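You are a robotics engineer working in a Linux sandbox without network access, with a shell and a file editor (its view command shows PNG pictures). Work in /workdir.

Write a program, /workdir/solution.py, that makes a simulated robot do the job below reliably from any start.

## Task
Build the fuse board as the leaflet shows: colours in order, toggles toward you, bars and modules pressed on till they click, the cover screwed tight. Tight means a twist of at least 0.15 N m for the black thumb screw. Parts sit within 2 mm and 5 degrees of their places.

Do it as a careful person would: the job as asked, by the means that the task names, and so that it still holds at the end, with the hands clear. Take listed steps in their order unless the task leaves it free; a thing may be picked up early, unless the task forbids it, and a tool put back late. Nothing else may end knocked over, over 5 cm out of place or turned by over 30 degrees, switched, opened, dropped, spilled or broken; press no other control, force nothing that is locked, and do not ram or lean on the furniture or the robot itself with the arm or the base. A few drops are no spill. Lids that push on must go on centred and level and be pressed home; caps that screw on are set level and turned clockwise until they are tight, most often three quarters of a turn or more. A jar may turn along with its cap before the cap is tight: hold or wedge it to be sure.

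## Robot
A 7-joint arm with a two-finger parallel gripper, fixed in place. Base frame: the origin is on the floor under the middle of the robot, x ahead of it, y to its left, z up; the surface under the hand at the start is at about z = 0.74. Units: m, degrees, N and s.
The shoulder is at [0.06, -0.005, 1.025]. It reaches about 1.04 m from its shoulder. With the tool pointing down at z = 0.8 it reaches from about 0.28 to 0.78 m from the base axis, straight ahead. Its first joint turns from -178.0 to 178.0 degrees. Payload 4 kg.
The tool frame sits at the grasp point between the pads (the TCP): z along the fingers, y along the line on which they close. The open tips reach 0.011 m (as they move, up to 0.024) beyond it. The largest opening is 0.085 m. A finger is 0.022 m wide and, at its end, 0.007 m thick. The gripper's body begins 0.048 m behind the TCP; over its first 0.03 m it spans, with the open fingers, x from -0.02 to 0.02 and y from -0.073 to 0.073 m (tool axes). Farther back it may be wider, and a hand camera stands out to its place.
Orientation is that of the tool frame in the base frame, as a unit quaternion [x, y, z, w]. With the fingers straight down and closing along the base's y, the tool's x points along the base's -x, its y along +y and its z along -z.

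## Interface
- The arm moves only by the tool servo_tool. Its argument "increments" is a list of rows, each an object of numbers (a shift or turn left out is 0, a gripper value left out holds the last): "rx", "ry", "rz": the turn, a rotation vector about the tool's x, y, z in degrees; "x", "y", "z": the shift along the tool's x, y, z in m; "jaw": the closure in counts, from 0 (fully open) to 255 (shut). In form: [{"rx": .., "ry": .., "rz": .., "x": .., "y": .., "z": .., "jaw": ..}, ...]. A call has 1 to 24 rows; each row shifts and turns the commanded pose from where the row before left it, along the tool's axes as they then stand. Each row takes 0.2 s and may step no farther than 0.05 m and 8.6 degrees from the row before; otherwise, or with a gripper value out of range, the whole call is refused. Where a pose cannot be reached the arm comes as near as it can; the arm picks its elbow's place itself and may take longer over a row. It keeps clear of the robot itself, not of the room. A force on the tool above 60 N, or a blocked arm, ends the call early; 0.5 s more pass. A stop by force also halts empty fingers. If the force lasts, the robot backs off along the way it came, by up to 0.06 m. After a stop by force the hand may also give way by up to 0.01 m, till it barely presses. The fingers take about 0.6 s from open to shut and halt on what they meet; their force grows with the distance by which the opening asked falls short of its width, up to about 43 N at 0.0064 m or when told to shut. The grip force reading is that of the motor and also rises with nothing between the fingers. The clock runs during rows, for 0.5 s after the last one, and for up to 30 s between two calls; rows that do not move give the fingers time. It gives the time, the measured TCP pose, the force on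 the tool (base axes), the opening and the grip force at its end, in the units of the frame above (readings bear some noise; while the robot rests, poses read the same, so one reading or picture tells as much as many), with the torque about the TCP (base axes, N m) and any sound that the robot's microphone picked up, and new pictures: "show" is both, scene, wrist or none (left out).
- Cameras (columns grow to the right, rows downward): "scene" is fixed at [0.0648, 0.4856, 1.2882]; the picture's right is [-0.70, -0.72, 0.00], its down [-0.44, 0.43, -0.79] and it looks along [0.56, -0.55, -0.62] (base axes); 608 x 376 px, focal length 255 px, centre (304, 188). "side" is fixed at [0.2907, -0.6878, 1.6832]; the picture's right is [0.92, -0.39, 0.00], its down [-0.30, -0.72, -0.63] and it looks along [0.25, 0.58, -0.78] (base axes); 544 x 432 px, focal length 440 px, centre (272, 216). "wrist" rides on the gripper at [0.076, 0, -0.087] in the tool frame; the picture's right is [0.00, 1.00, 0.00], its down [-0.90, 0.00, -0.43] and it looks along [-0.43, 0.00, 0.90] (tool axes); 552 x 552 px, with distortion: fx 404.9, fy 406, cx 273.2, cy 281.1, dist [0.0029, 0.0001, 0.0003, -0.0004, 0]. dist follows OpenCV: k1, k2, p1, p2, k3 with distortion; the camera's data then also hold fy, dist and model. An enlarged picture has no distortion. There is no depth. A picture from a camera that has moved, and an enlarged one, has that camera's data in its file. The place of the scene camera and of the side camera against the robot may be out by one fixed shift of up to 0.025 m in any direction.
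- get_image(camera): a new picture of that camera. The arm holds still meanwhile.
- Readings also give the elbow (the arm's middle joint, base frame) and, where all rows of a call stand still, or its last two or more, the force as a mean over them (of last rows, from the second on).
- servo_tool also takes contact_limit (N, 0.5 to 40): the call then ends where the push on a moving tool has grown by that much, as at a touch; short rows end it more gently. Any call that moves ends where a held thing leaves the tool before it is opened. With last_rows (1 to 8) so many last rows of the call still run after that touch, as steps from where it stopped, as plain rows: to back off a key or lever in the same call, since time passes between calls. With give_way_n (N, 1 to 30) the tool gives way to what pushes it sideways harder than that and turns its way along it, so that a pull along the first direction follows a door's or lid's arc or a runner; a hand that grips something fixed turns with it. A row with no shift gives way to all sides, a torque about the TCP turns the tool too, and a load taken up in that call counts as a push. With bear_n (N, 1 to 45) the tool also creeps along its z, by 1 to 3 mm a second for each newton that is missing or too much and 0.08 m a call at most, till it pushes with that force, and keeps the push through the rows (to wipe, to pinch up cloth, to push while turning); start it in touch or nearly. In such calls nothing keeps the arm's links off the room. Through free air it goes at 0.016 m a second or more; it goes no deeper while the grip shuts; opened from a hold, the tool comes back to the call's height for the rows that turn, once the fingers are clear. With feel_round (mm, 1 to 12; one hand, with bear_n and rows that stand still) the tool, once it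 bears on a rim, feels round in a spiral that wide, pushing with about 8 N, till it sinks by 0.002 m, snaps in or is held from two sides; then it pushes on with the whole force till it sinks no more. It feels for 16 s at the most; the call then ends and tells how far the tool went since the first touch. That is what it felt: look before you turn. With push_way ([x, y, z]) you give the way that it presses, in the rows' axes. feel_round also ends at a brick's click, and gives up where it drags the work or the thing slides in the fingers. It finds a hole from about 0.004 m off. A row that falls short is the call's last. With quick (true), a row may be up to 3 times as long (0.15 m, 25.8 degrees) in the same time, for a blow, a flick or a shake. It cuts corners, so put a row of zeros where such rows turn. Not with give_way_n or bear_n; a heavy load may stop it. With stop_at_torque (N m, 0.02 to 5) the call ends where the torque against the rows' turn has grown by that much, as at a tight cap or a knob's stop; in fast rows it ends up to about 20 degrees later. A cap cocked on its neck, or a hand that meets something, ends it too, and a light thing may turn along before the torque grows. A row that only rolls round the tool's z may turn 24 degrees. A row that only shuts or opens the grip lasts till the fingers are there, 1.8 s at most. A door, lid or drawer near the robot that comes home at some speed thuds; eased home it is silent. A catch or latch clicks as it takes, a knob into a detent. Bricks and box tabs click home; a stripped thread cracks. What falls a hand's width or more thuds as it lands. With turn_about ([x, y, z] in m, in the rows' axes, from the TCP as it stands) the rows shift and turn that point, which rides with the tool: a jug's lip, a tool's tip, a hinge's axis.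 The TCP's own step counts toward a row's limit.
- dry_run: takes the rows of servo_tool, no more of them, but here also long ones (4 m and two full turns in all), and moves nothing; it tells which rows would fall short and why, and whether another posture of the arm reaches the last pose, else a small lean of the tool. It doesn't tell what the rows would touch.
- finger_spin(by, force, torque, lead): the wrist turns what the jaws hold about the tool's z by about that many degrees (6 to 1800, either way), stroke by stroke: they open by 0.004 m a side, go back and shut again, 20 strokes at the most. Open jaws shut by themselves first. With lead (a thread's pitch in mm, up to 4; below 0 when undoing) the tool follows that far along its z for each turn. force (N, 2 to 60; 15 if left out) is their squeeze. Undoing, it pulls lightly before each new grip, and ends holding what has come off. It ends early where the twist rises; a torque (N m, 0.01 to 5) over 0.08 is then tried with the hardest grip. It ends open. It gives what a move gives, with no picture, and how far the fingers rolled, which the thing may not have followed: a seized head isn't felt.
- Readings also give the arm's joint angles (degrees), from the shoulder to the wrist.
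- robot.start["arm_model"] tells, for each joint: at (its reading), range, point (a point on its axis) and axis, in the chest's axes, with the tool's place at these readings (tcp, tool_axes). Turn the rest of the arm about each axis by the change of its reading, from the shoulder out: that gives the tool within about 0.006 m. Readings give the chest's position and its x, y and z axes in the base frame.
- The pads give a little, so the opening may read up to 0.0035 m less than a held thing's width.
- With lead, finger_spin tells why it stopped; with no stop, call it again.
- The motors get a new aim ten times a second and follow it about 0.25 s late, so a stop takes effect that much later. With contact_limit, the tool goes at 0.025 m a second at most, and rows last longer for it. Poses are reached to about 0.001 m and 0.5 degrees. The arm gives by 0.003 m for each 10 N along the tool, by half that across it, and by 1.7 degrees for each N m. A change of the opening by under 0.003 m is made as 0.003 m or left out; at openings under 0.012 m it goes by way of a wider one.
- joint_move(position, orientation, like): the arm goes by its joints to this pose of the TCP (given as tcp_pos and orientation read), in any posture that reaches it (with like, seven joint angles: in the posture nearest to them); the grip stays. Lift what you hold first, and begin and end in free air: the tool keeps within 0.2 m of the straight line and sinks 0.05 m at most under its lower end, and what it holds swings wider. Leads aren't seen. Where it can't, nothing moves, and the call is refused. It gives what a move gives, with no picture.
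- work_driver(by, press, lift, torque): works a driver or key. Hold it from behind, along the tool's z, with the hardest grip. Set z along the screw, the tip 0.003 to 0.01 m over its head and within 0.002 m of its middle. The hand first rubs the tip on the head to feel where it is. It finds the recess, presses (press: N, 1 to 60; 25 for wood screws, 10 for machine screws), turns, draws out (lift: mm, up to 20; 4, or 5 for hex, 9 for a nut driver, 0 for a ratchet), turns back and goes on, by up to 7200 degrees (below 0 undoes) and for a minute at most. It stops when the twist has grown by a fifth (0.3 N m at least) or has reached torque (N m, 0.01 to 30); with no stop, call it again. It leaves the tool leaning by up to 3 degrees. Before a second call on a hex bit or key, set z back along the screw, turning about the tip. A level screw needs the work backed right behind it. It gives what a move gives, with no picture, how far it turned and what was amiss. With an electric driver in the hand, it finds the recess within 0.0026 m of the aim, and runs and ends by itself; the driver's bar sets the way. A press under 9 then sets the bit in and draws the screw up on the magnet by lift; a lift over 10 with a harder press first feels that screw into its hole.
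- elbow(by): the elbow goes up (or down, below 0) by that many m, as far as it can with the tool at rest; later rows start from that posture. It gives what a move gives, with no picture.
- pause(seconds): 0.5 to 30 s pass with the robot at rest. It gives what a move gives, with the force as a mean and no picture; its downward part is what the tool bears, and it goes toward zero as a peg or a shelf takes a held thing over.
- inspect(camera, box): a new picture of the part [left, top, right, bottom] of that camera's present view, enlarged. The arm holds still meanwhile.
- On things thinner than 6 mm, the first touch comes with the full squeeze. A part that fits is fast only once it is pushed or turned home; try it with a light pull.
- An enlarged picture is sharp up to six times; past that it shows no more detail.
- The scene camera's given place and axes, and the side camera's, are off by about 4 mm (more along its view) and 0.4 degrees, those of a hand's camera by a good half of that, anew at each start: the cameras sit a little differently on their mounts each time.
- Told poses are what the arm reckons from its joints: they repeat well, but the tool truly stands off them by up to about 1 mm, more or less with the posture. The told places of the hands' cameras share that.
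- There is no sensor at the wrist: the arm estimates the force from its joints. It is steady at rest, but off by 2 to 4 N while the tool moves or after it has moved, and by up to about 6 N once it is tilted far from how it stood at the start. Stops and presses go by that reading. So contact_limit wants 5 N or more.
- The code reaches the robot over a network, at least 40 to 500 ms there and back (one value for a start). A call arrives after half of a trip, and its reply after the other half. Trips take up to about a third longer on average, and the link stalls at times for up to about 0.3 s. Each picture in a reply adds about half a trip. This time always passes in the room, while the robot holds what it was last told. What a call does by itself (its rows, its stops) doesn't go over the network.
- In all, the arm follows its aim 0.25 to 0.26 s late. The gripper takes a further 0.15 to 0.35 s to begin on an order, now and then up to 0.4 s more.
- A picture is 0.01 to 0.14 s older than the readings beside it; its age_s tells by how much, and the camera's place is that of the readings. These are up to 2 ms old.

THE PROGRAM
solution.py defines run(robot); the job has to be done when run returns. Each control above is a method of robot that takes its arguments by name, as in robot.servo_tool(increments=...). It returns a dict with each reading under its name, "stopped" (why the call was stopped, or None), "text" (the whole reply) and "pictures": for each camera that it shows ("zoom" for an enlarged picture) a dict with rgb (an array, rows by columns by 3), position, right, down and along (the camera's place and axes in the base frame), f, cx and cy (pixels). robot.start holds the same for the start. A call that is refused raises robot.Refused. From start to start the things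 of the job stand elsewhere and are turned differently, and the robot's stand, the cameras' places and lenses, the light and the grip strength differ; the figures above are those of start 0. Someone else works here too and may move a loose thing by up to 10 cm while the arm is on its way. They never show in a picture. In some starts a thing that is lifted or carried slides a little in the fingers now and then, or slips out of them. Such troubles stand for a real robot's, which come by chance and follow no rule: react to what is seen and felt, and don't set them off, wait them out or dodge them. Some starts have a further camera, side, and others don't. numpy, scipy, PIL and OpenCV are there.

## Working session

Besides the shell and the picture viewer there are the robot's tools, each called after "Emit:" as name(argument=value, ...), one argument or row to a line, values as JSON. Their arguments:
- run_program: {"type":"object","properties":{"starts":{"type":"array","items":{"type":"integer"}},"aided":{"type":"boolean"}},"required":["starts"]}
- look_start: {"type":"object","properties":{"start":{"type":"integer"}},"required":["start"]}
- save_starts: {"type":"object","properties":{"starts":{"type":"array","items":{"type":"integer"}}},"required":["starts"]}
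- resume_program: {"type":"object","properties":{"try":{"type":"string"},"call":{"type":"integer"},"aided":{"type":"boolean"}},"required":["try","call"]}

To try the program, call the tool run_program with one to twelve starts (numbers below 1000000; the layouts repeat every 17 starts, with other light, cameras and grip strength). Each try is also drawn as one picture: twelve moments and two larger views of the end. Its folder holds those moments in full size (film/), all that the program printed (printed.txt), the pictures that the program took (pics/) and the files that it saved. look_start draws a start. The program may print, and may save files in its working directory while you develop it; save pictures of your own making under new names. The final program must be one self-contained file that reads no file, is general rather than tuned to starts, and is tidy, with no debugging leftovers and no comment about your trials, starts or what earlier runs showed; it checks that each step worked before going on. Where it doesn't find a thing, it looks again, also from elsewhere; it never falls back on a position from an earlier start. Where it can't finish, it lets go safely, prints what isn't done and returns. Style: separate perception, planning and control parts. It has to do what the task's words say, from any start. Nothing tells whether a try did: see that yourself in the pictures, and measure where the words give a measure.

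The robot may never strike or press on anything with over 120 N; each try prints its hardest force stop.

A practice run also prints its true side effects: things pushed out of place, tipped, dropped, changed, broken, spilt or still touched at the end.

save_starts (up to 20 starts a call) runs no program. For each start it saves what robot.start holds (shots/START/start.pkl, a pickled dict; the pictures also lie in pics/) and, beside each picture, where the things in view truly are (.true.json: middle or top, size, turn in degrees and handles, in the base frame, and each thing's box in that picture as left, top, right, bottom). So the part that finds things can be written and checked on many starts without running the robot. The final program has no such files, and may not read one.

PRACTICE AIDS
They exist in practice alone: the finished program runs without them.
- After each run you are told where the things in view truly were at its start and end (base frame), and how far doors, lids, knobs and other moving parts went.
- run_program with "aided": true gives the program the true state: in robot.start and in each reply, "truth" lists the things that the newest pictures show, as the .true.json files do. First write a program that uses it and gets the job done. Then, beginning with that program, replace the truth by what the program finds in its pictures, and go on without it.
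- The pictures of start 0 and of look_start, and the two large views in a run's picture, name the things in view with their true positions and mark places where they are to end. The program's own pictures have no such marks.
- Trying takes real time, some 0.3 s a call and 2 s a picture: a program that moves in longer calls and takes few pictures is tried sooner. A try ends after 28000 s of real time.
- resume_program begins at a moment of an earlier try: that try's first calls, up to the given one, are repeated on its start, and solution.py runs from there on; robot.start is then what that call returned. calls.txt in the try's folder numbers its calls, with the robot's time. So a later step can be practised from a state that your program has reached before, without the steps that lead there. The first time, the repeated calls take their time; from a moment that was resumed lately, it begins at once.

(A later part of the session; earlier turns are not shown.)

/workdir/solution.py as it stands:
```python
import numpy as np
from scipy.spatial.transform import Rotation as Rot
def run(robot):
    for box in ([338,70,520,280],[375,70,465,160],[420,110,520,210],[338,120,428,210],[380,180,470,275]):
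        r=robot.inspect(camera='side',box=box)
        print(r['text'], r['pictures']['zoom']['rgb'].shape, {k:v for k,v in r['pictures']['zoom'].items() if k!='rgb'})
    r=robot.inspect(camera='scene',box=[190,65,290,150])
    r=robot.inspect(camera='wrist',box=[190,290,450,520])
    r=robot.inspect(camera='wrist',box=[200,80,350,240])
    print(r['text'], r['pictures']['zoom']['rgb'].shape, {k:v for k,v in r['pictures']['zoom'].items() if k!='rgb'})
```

View /workdir/v/a.png

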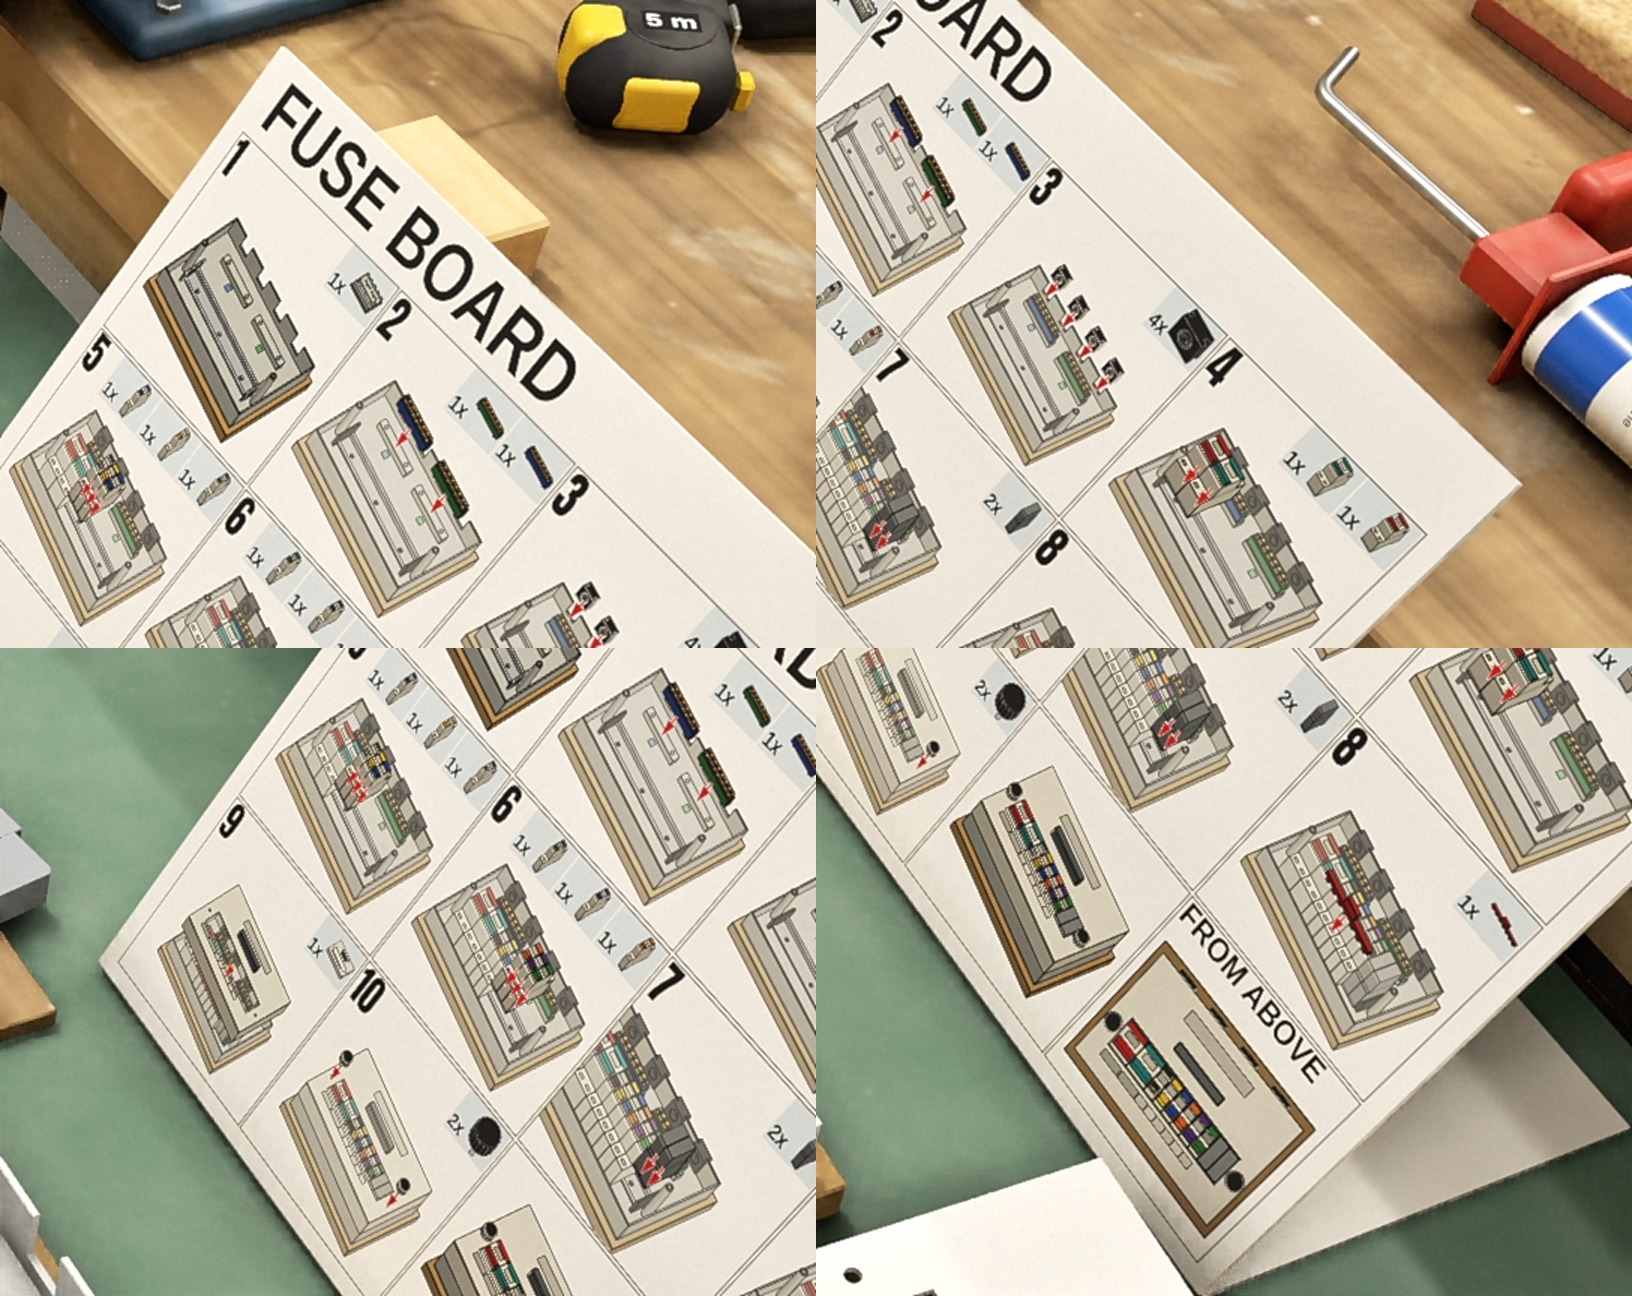

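View /workdir/v/b.png

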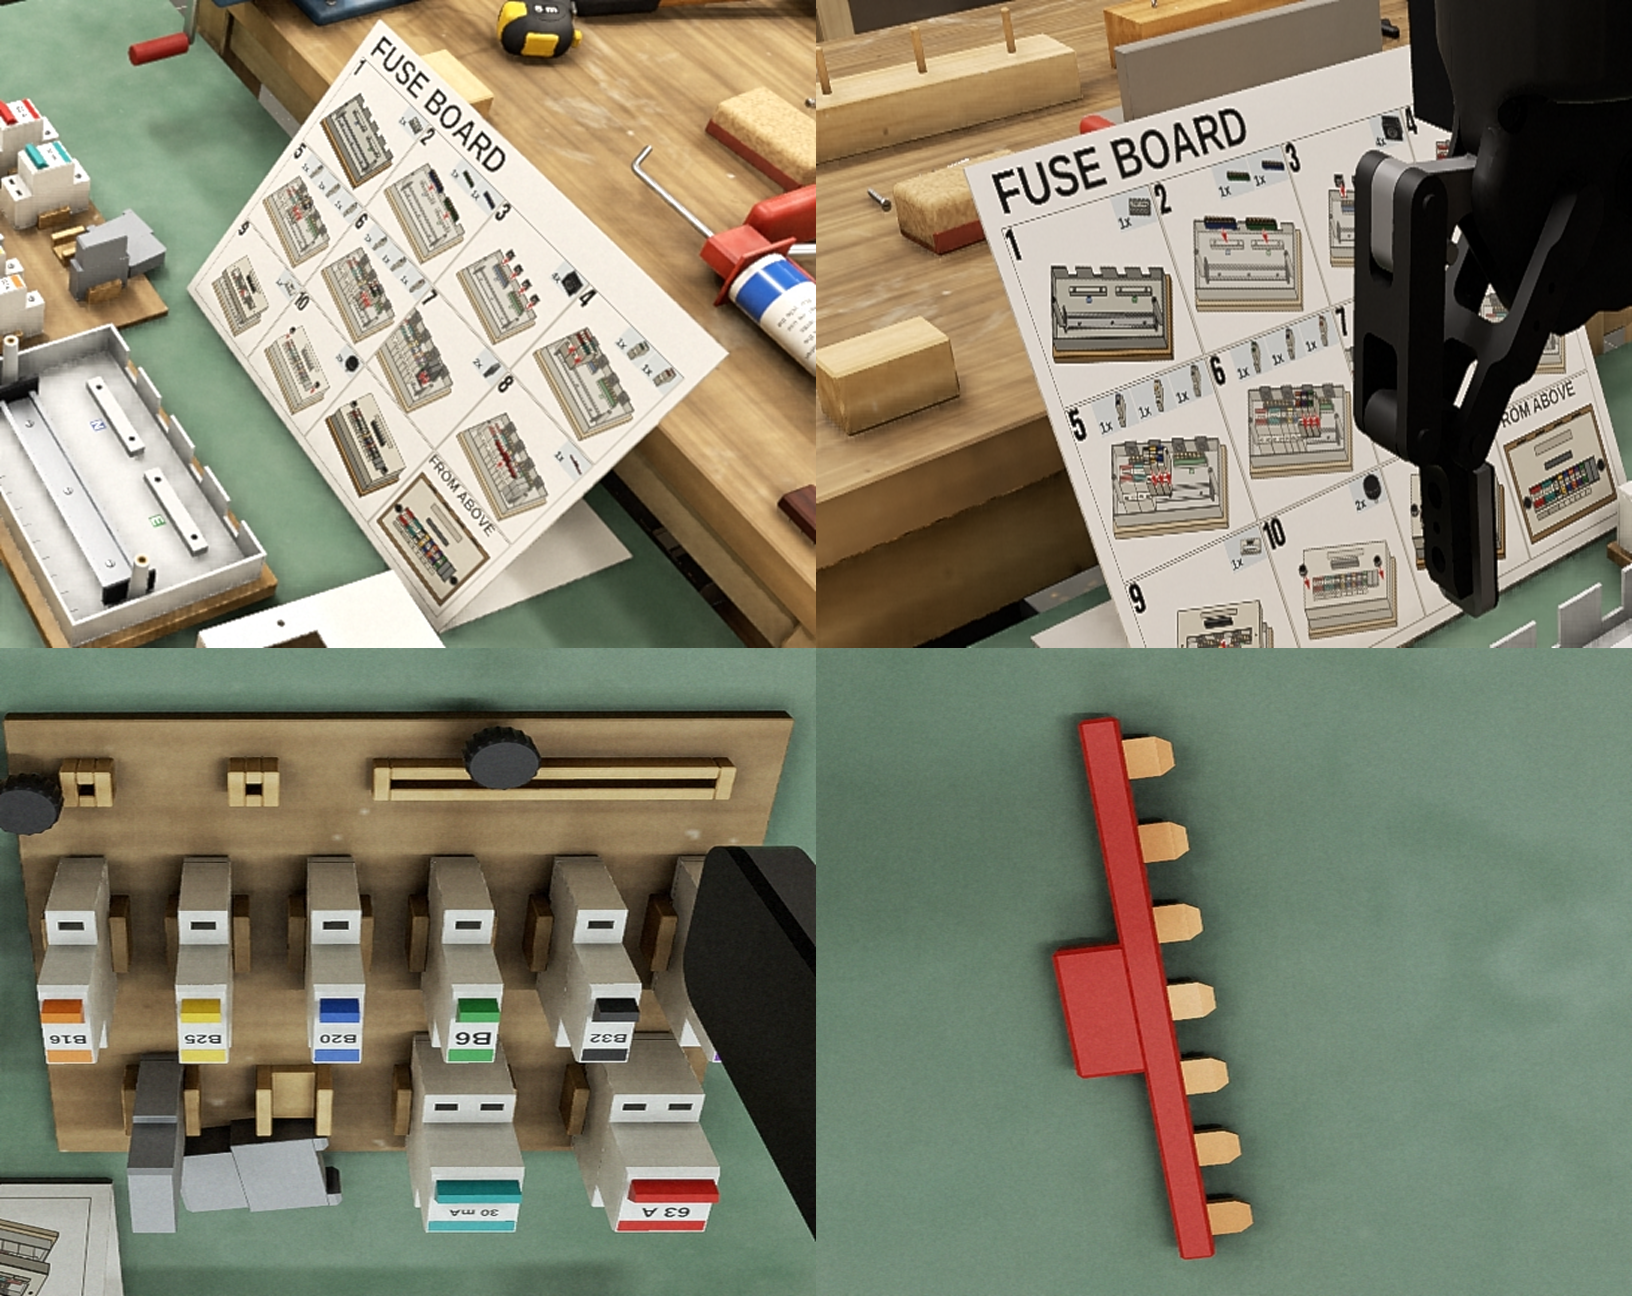

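View /workdir/runs/002_start0/film.png

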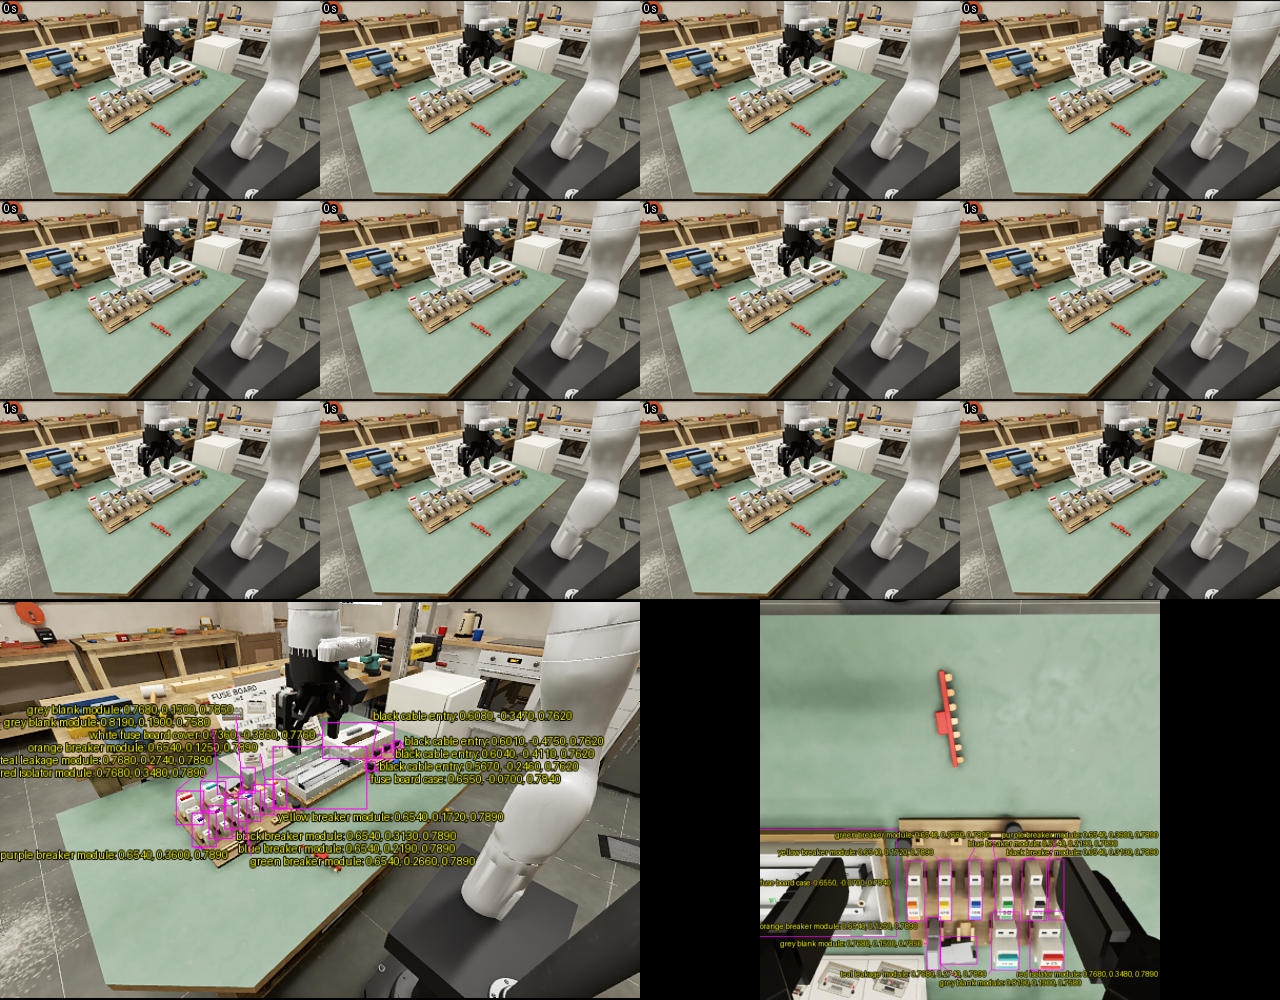

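```bash
cd /workdir; mkdir -p dev; cat > dev/base.py <<'EOF'
import numpy as np, pickle, time
from scipy.spatial.transform import Rotation as Rot
CAM_P=np.array([0.076,0,-0.087])
_a=np.array([-0.4293,0,0.9031]);_r=np.array([0,1.,0]);_d=np.cross(_a,_r)
CAM_R=np.c_[_r,_d,_a]
DOWN=np.diag([-1.,1,-1])
def Rz(a): return Rot.from_euler('z',a,degrees=True).as_matrix()
def Ry(a): return Rot.from_euler('y',a,degrees=True).as_matrix()
def Rx(a): return Rot.from_euler('x',a,degrees=True).as_matrix()
class Dev:
    def __init__(s,robot):
        s.robot=robot; s.r=robot.start; s.n=0; s.shots=[]
    @property
    def p(s): return np.array(s.r['tcp_pos'])
    @property
    def R(s): return Rot.from_quat(s.r['orientation']).as_matrix()
    def rows(s,p,R,step=0.04,astep=8,jaw=None):
        p0,R0=s.p,s.R; p=np.array(p,float)
        rv=Rot.from_matrix(R0.T@R).as_rotvec()
        n=int(max(1,np.ceil(np.linalg.norm(p-p0)/step),np.ceil(np.degrees(np.linalg.norm(rv))/astep)))
        out=[]
        for i in range(n):
            Ri=R0@Rot.from_rotvec(rv*i/n).as_matrix()
            d=Ri.T@(p-p0)/n; w=np.degrees(rv)/n
            row=dict(x=d[0],y=d[1],z=d[2],rx=w[0],ry=w[1],rz=w[2])
            if jaw is not None: row['jaw']=jaw
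            out.append({k:float(v) for k,v in row.items()})
        return out
    def move(s,p,R=None,step=0.04,astep=8,jaw=None,**kw):
        if R is None: R=s.R
        rows=s.rows(p,R,step,astep,jaw)
        for i in range(0,len(rows),24):
            s.r=s.robot.servo_tool(increments=rows[i:i+24],**kw)
            if s.r['stopped']: break
        e=s.p-p; ea=np.degrees(Rot.from_matrix(R.T@s.R).magnitude())
        print(f"t={s.r['time']:.1f} move {np.round(p,4)} err {np.round(e*1000,1)} {ea:.2f}deg F {s.r['wrist_force']} M {s.r['moment']} w {s.r['gripper_width']} q {s.r['joint angles']} stop {s.r['stopped']}")
        return s.r
    def jaw(s,j,n=4):
        s.r=s.robot.servo_tool(increments=[{'jaw':j}]*n)
        print('jaw',j,s.r['gripper_width'],s.r['grip_force'],s.r['tcp_pos'],s.r['wrist_force'])
    def aim(s,target,dist,az,el):
        """camera looks at target from dist, heading az, el degrees off vertical"""
        R=Rz(az)@Ry(-(el-25.42))@DOWN
        eye=np.array(target)-dist*(R@CAM_R)[:,2]
        return s.move(eye-R@CAM_P,R)
    def zoom(s,name,target=None,mag=2,cam='wrist',c=None):
        if c is None:
            if target is None: c=(276,276)
            else:
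                q=(s.R@CAM_R).T@(np.array(target)-s.p-s.R@CAM_P); c=(273+405*q[0]/q[2],281+405*q[1]/q[2])
        h=276/mag
        cx=min(max(c[0],h),552-h); cy=min(max(c[1],h),552-h)
        r=s.robot.inspect(camera=cam,box=[int(cx-h),int(cy-h),int(cx+h),int(cy+h)])
        pic=r['pictures']['zoom']; pic['tcp']=s.p; pic['R']=s.R; pic['name']=name; pic['truth']=r.get('truth')
        s.shots.append(pic); return pic
    def shot(s,name,cam='wrist'):
        r=s.robot.get_image(camera=cam)
        pic=r['pictures'][cam]; pic['tcp']=s.p; pic['R']=s.R; pic['name']=name; pic['truth']=r.get('truth')
        s.shots.append(pic); return pic
    def save(s): pickle.dump(s.shots,open('shots.pkl','wb'))
EOF
cat > dev/e1.py <<'EOF'
def run(robot):
    d=Dev(robot)
    d.aim([0.88,-0.07,0.88],0.42,0,62)
    print(d.r['text'])
    d.shot('leaf')
    for j,y in enumerate((150,250,350)):
        for i,x in enumerate((140,230,320,410)):
            d.zoom(f'leaf{j}{i}',c=(x,y),mag=4)
    C=np.array([0.655,-0.07,0.76])
    d.aim(C,0.36,0,0)
    d.shot('case')
    for y in (-0.09,0,0.09):
        for x in (-0.045,0.045):
            d.zoom('case',C+[x,y,0],mag=4)
    d.aim(C,0.36,0,45)
    d.shot('caseo')
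    for y in (-0.09,0,0.09):
        for x in (-0.045,0.06):
            d.zoom('caseo',C+[x,y,0],mag=4)
    d.save()
EOF
cat dev/base.py dev/e1.py > solution.py
```

```text
(no output)
```

Emit:
run_program(
  starts=[0],
  aided=true,
)

```text
start 0: the program ran to its end; ended at 10 s after 30 calls; force stops 0; side effects: none; picture: runs/004_start0/film.png
truly, at the start (base frame, m): fuse board case middle [0.655, -0.07, 0.784], turned -90.0 degrees; black cable entry middle [0.567, -0.246, 0.762], turned -175.0 degrees; black cable entry middle [0.608, -0.347, 0.762], turned -93.0 degrees; black cable entry middle [0.604, -0.411, 0.762], turned -93.0 degrees; black cable entry middle [0.601, -0.475, 0.762], turned -93.0 degrees; white fuse board cover middle [0.736, -0.386, 0.776], turned -93.0 degrees; red isolator module middle [0.768, 0.348, 0.789], turned -90.0 degrees; teal leakage module middle [0.768, 0.274, 0.789], turned -90.0 degrees; black breaker module middle [0.654, 0.313, 0.789], turned -90.0 degrees; yellow breaker module middle [0.654, 0.172, 0.789], turned -90.0 degrees; blue breaker module middle [0.654, 0.219, 0.789], turned -90.0 degrees; orange breaker module middle [0.654, 0.125, 0.789], turned -90.0 degrees; purple breaker module middle [0.654, 0.36, 0.789], turned -90.0 degrees; green breaker module middle [0.654, 0.266, 0.789], turned -90.0 degrees; grey blank module middle [0.819, 0.19, 0.758], turned 9.0 degrees; grey blank module middle [0.768, 0.15, 0.785], turned -90.0 degrees
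truly, at the end (base frame, m): fuse board case middle [0.655, -0.07, 0.784], turned -90.0 degrees; black cable entry middle [0.567, -0.246, 0.762], turned -175.0 degrees; black cable entry middle [0.608, -0.347, 0.762], turned -93.0 degrees; black cable entry middle [0.604, -0.411, 0.762], turned -93.0 degrees; black cable entry middle [0.601, -0.475, 0.762], turned -93.0 degrees; white fuse board cover middle [0.736, -0.386, 0.776], turned -93.0 degrees; red isolator module middle [0.768, 0.348, 0.789], turned -90.0 degrees; teal leakage module middle [0.768, 0.274, 0.789], turned -90.0 degrees; black breaker module middle [0.654, 0.313, 0.789], turned -90.0 degrees; yellow breaker module middle [0.654, 0.172, 0.789], turned -90.0 degrees; blue breaker module middle [0.654, 0.219, 0.789], turned -90.0 degrees; orange breaker module middle [0.654, 0.125, 0.789], turned -90.0 degrees; purple breaker module middle [0.654, 0.36, 0.789], turned -90.0 degrees; green breaker module middle [0.654, 0.266, 0.789], turned -90.0 degrees; grey blank module middle [0.819, 0.19, 0.758], turned 9.0 degrees; grey blank module middle [0.768, 0.15, 0.785], turned -90.0 degrees
t=2.4 move [ 0.622  -0.07    1.0526] err [0.5 0.  0.5] 0.32deg F [0.0, 0.8, -0.3] M [-0.17, 0.0, -0.21] w 0.0853 q [-41.1, 18.0, -39.6, 99.9, 14.6, 30.2, 176.6] stop None
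time: 2.4
tcp_pos: [0.6225, -0.07, 1.0531]
orientation: [-0.002, 0.95, 0.0, 0.312]
wrist_force: [0.0, 0.8, -0.3]
moment: [-0.17, 0.0, -0.21]
gripper_width: 0.0853
grip_force: 0.1
joint angles: [-41.1, 18.0, -39.6, 99.9, 14.6, 30.2, 176.6]
elbow: [0.151, -0.0878, 1.4259]
joints allow a turn about the tool's z of: [360.0, -40.0]
chest position: [-0.0, -0.0, 1.0248]
chest axes: [[1.0, 0.0, -0.0001], [0.0, 1.0, 0.0], [0.0001, 0.0, 1.0]]
t=6.3 move [ 0.6863 -0.07    1.0088] err [-17.8   0.2  11.3] 16.48deg F [-0.6, 0.2, 0.7] M [-0.08, 0.0, -0.05] w 0.0853 q [-13.1, 63.3, -66.4, 17.2, 58.9, 117.7, 175.6] stop None
t=9.4 move [ 0.5012 -0.07    0.958 ] err [-0.3 -0.6 -0.7] 0.38deg F [-1.3, -0.5, 1.0] M [-0.01, -0.1, -0.09] w 0.0853 q [-66.2, 43.6, -89.4, 112.7, 60.8, 58.7, 134.5] stop None
```

```bash
cd /workdir; ls runs; ls runs/004*; cat runs/004*/printed.txt
```

```text
002_start0
003_start4
004_start0
calls.txt
film
film.png
pics
printed.txt
shots.pkl
solution.py
t=2.4 move [ 0.622  -0.07    1.0526] err [0.5 0.  0.5] 0.32deg F [0.0, 0.8, -0.3] M [-0.17, 0.0, -0.21] w 0.0853 q [-41.1, 18.0, -39.6, 99.9, 14.6, 30.2, 176.6] stop None
time: 2.4
tcp_pos: [0.6225, -0.07, 1.0531]
orientation: [-0.002, 0.95, 0.0, 0.312]
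wrist_force: [0.0, 0.8, -0.3]
moment: [-0.17, 0.0, -0.21]
gripper_width: 0.0853
grip_force: 0.1
joint angles: [-41.1, 18.0, -39.6, 99.9, 14.6, 30.2, 176.6]
elbow: [0.151, -0.0878, 1.4259]
joints allow a turn about the tool's z of: [360.0, -40.0]
chest position: [-0.0, -0.0, 1.0248]
chest axes: [[1.0, 0.0, -0.0001], [0.0, 1.0, 0.0], [0.0001, 0.0, 1.0]]
t=6.3 move [ 0.6863 -0.07    1.0088] err [-17.8   0.2  11.3] 16.48deg F [-0.6, 0.2, 0.7] M [-0.08, 0.0, -0.05] w 0.0853 q [-13.1, 63.3, -66.4, 17.2, 58.9, 117.7, 175.6] stop None
t=9.4 move [ 0.5012 -0.07    0.958 ] err [-0.3 -0.6 -0.7] 0.38deg F [-1.3, -0.5, 1.0] M [-0.01, -0.1, -0.09] w 0.0853 q [-66.2, 43.6, -89.4, 112.7, 60.8, 58.7, 134.5] stop None
```

```bash
cd /workdir; cat > dev/mont.py <<'EOF'
import pickle,sys,cv2,numpy as np
def load(run): 
    import glob
    return pickle.load(open(glob.glob(f'/workdir/runs/{run}*/shots.pkl')[0],'rb'))
def mont(ims,cols,out,scale=1.0,rot=False):
    ims=[cv2.resize(np.ascontiguousarray(i[::-1,::-1] if rot else i),None,fx=scale,fy=scale,interpolation=cv2.INTER_CUBIC if scale>1 else cv2.INTER_AREA) for i in ims]
    h=max(i.shape[0] for i in ims); w=max(i.shape[1] for i in ims)
    ims=[np.pad(i,((0,h-i.shape[0]),(0,w-i.shape[1]),(0,0))) for i in ims]
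    while len(ims)%cols: ims.append(np.zeros_like(ims[0]))
    cv2.imwrite(out,np.vstack([np.hstack(ims[i:i+cols]) for i in range(0,len(ims),cols)])[...,::-1])
if __name__=='__main__':
    S=load(sys.argv[1]); idx=eval(sys.argv[2]); 
    mont([S[i]['rgb'] for i in idx],int(sys.argv[3]),'/workdir/v/a.png',float(sys.argv[4]) if len(sys.argv)>4 else 1,len(sys.argv)>5)
EOF
python3 dev/mont.py 004 "[0,12,11,10,8,7,6,4,3,2,5,9]" 3 0.9 r
```

```text
(no output)
```

View /workdir/v/a.png

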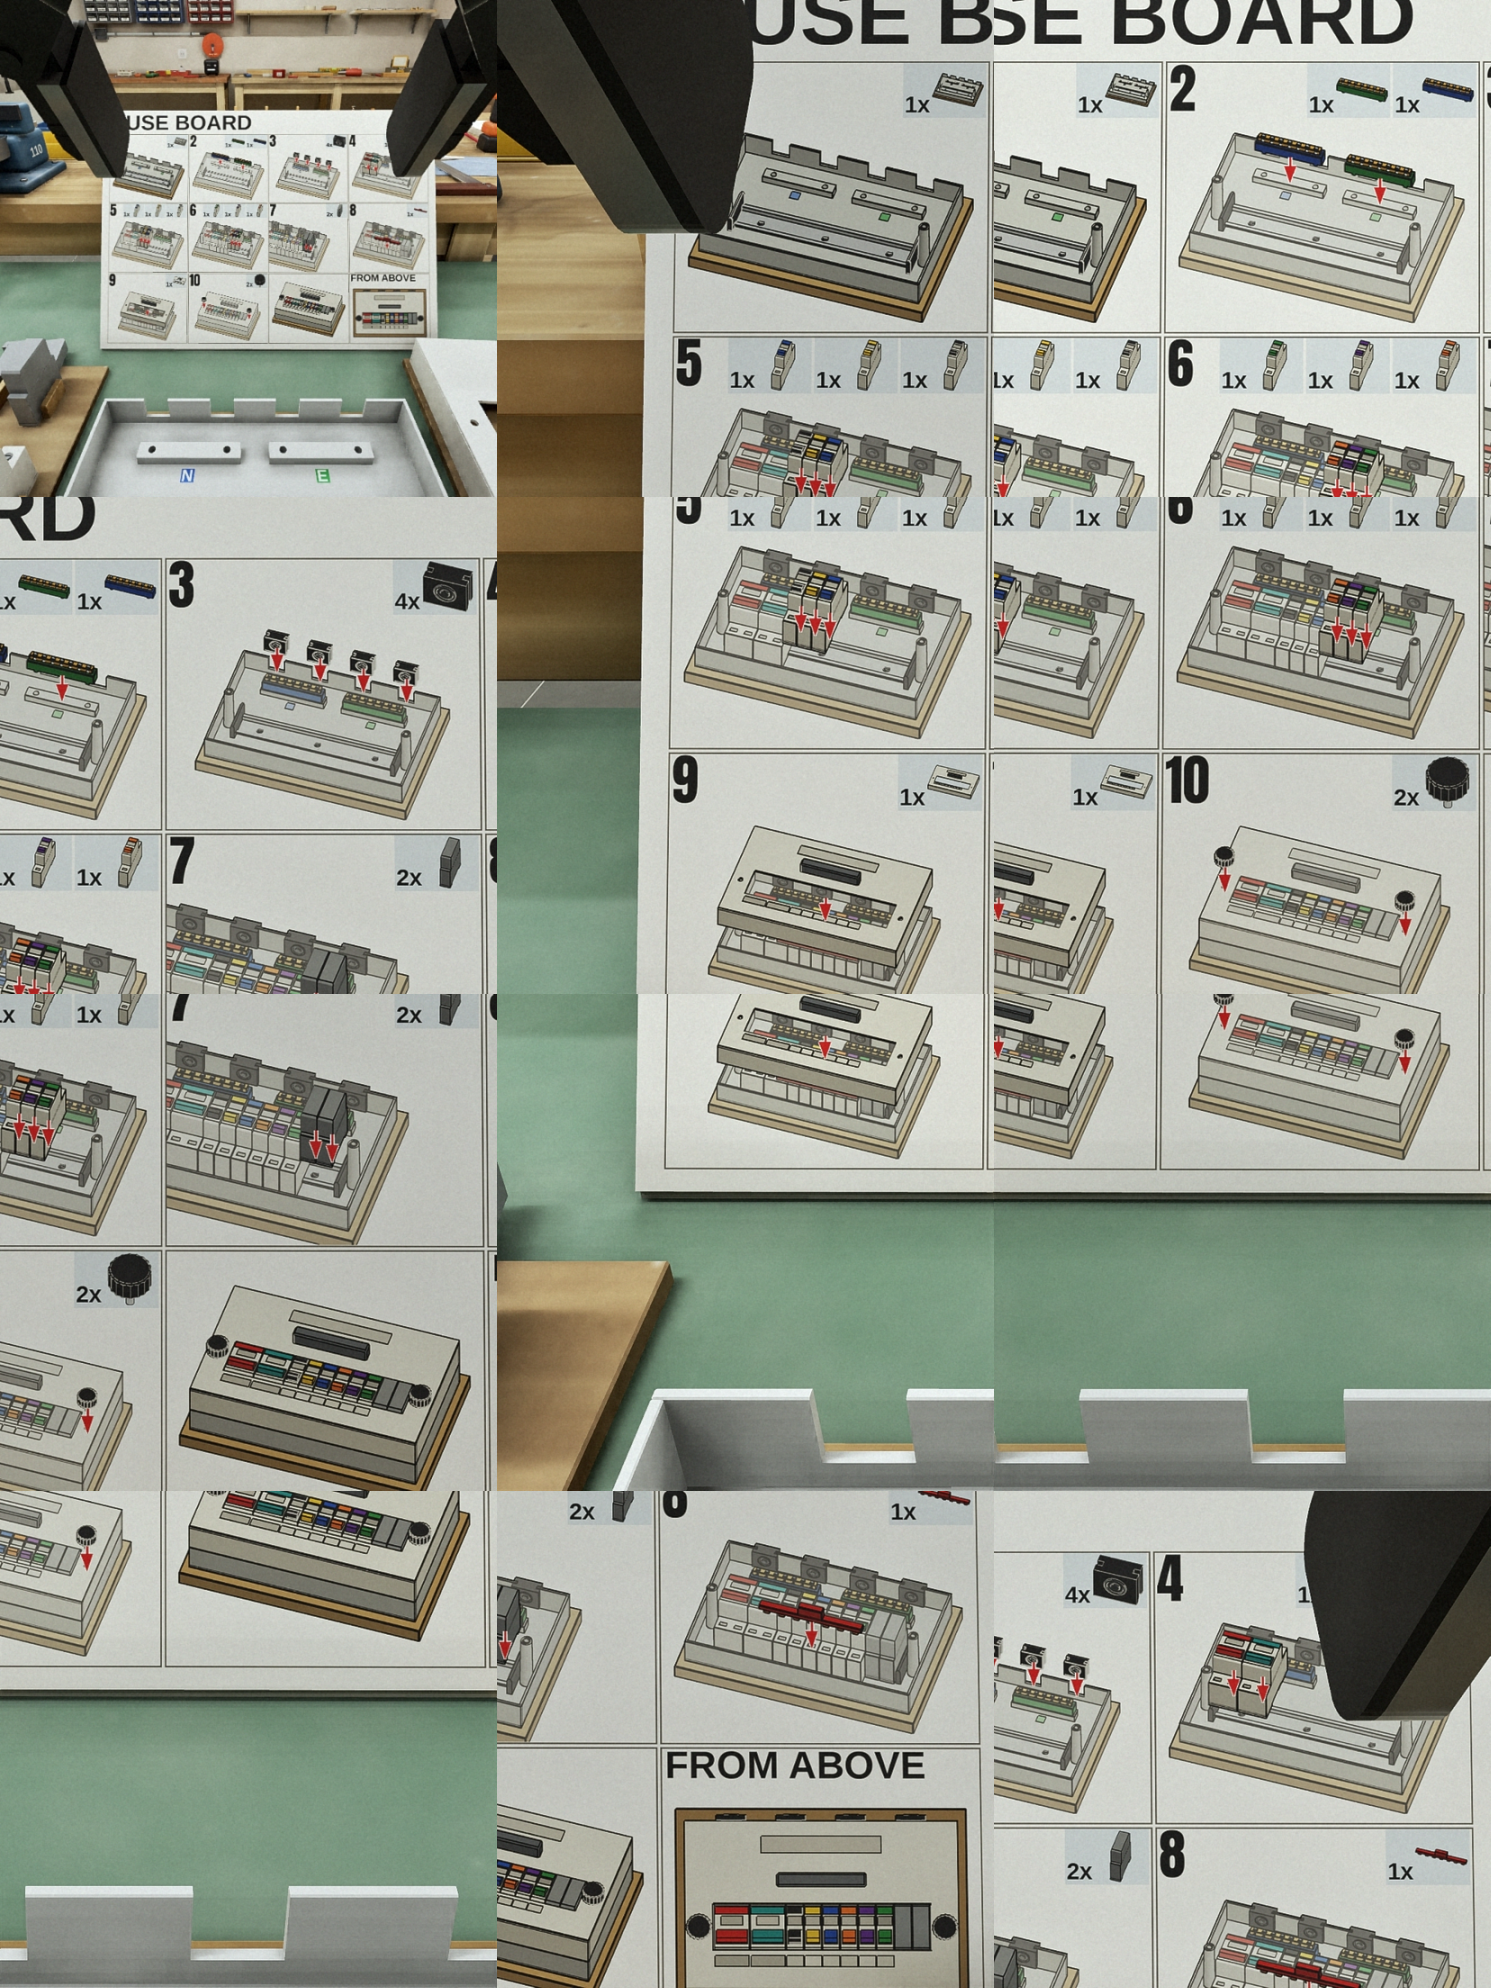

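```bash
cd /workdir; python3 dev/mont.py 004 "[19,17,15,18,16,14,26,24,22,25,23,21]" 3 0.9 r
```

```text
(no output)
```

View /workdir/v/a.png

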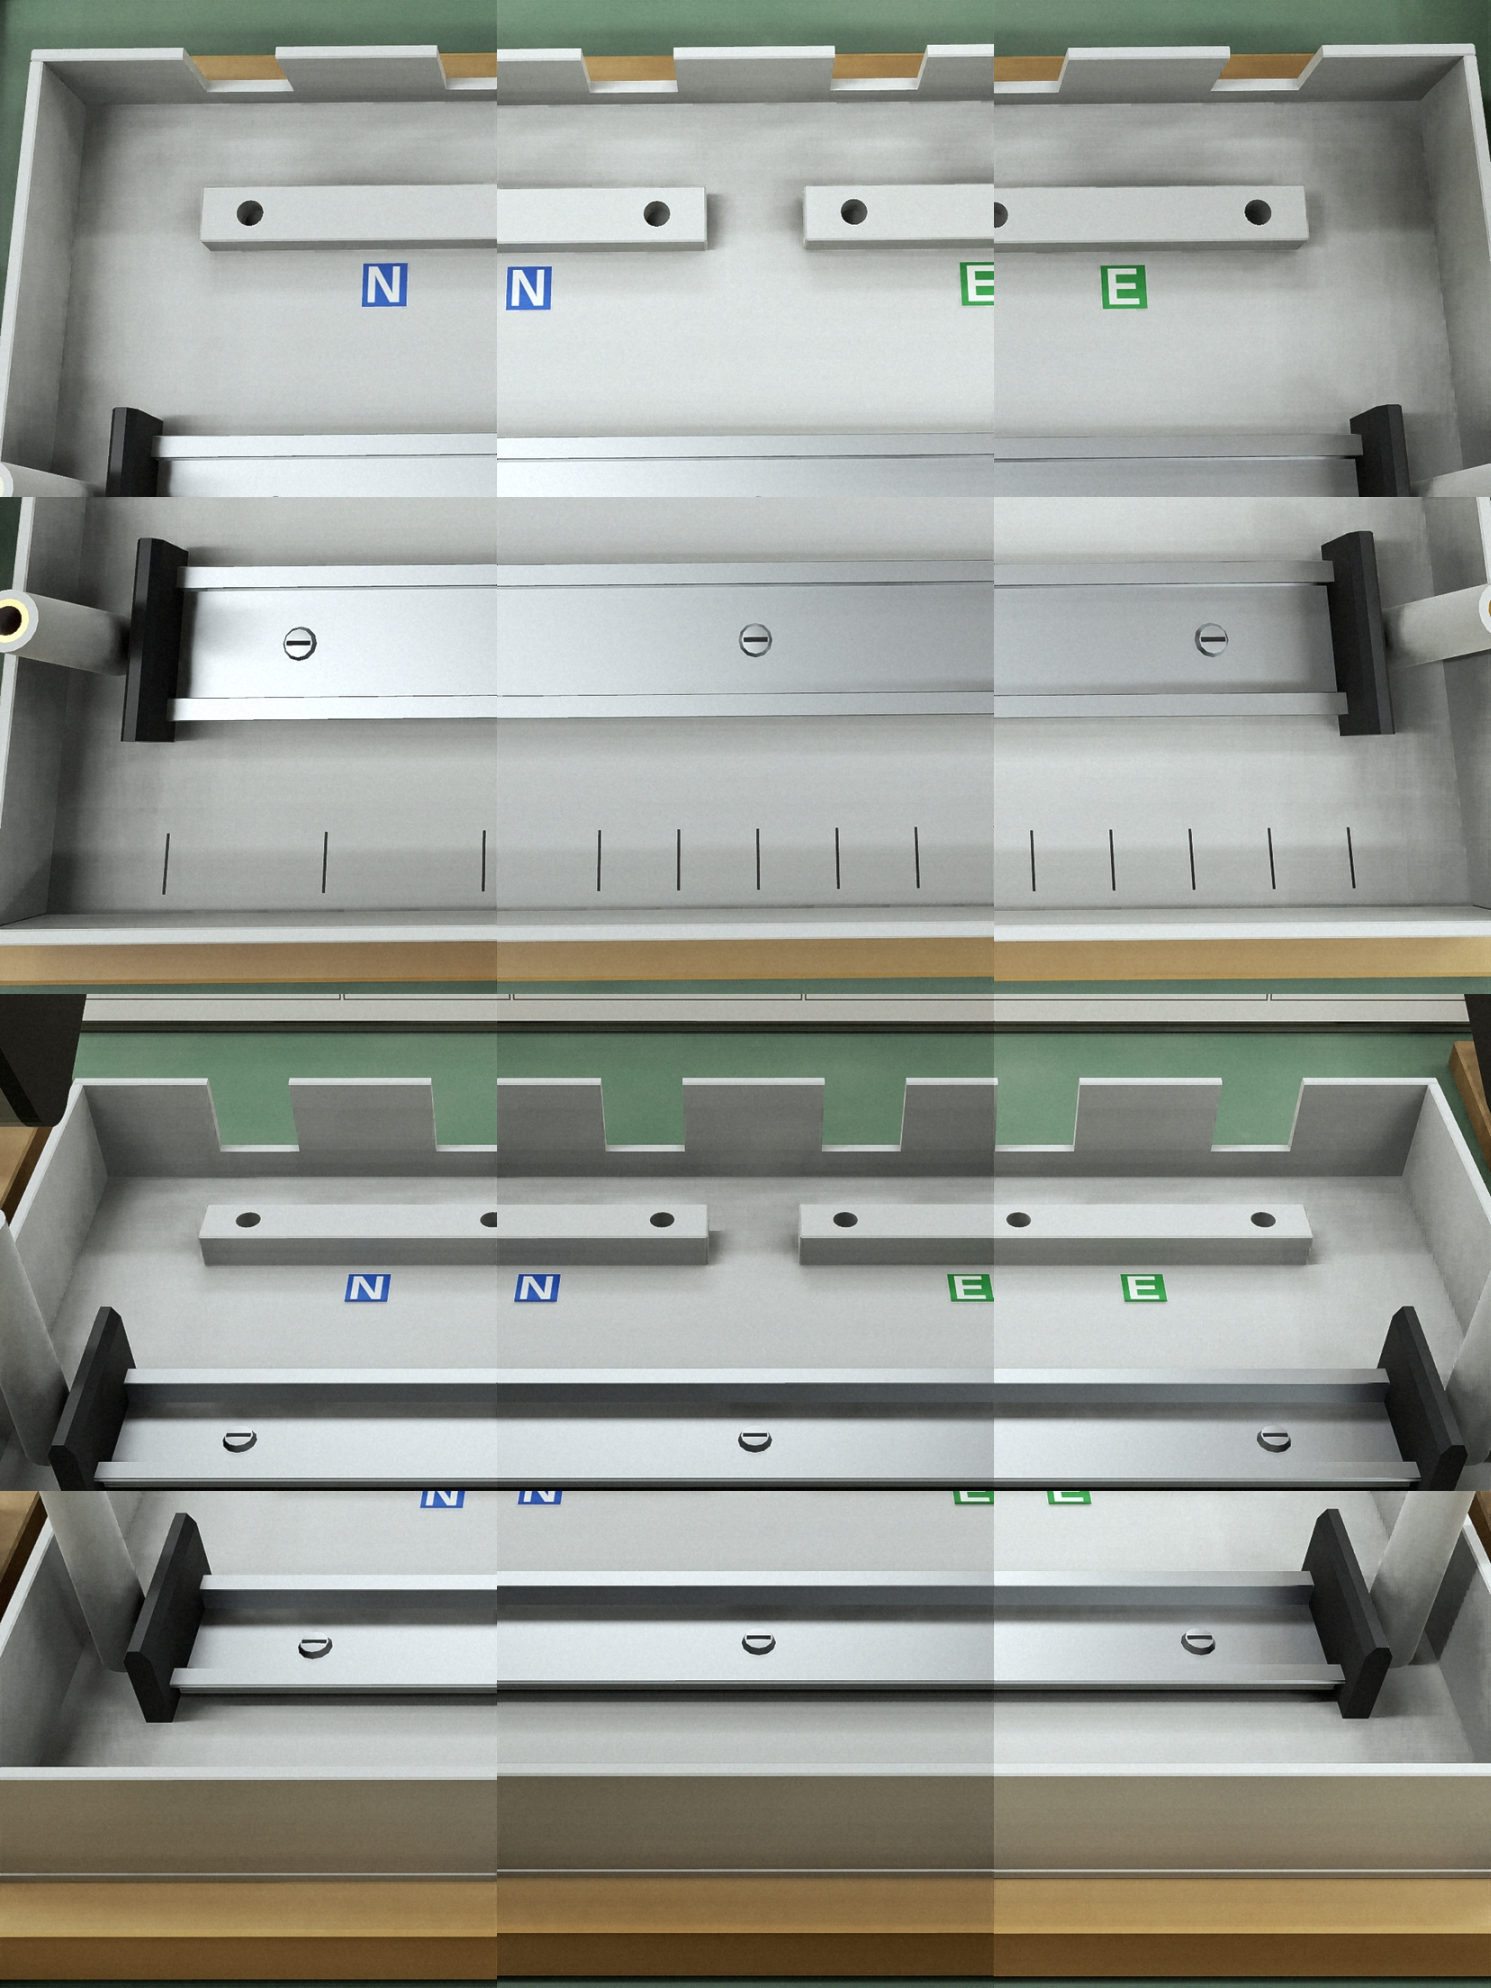

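```bash
cd /workdir; python3 -c "
import json,numpy as np
c=json.load(open('start0/pics/000_side.json'))
def bp(u,v,z):
    d=np.array(c['along'])+np.array(c['right'])*(u-c['cx'])/c['f']+np.array(c['down'])*(v-c['cy'])/c['f']
    p=np.array(c['position']); return np.round(p+d*(z-p[2])/d[2],3)
print(bp(306,338,.75),bp(343,390,.76),bp(186,194,.745),bp(226,151,.77),bp(253,186,.77),bp(308,293,.765))
"
cat > dev/e1.py <<'EOF'
def run(robot):
    d=Dev(robot)
    def views(name,T,vs,mag,dist=0.28):
        for az,el in vs:
            d.aim(T,dist,az,el); d.zoom(name,T,mag=mag)
    views('comb',[0.435,0.16,0.745],[(0,15),(60,45),(-70,45)],2)
    views('screw',[0.575,0.115,0.76],[(0,20),(0,60)],5)
    views('screw',[0.565,0.25,0.76],[(0,20),(30,60)],5)
    views('orange',[0.654,0.125,0.79],[(0,20),(60,55),(0,60)],2.5)
    views('blank',[0.80,0.18,0.76],[(10,25),(50,45)],2.5,0.32)
    views('iso',[0.768,0.33,0.79],[(20,35),(-20,55)],2.2,0.32)
    views('entry',[0.567,-0.246,0.762],[(0,15),(-70,55),(0,60)],5)
    views('entry2',[0.608,-0.347,0.762],[(-10,15),(0,60),(-70,55)],5)
    views('blue',[0.53,-0.33,0.75],[(-10,15),(0,55),(-80,55)],3)
    views('green',[0.53,-0.47,0.755],[(-20,25),(0,55),(-80,55)],3)
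    views('cover',[0.736,-0.386,0.79],[(-10,25),(-50,50)],1.3,0.34)
    d.save()
EOF
cat dev/base.py dev/e1.py > solution.py
```

```text
[ 0.518 -0.347  0.75 ] [ 0.536 -0.48   0.76 ] [0.392 0.178 0.745] [0.549 0.276 0.77 ] [0.571 0.11  0.77 ] [ 0.567 -0.254  0.765]
```

```bash
cd /workdir; sed -i 's/\[0.435,0.16,0.745\]/[0.392,0.178,0.745]/; s/\[0.575,0.115,0.76\]/[0.571,0.115,0.76]/; s/\[0.565,0.25,0.76\]/[0.552,0.276,0.76]/; s/\[0.53,-0.33,0.75\]/[0.52,-0.342,0.75]/; s/\[0.53,-0.47,0.755\]/[0.536,-0.475,0.755]/' dev/e1.py; cat dev/base.py dev/e1.py > solution.py
```

```text
(no output)
```

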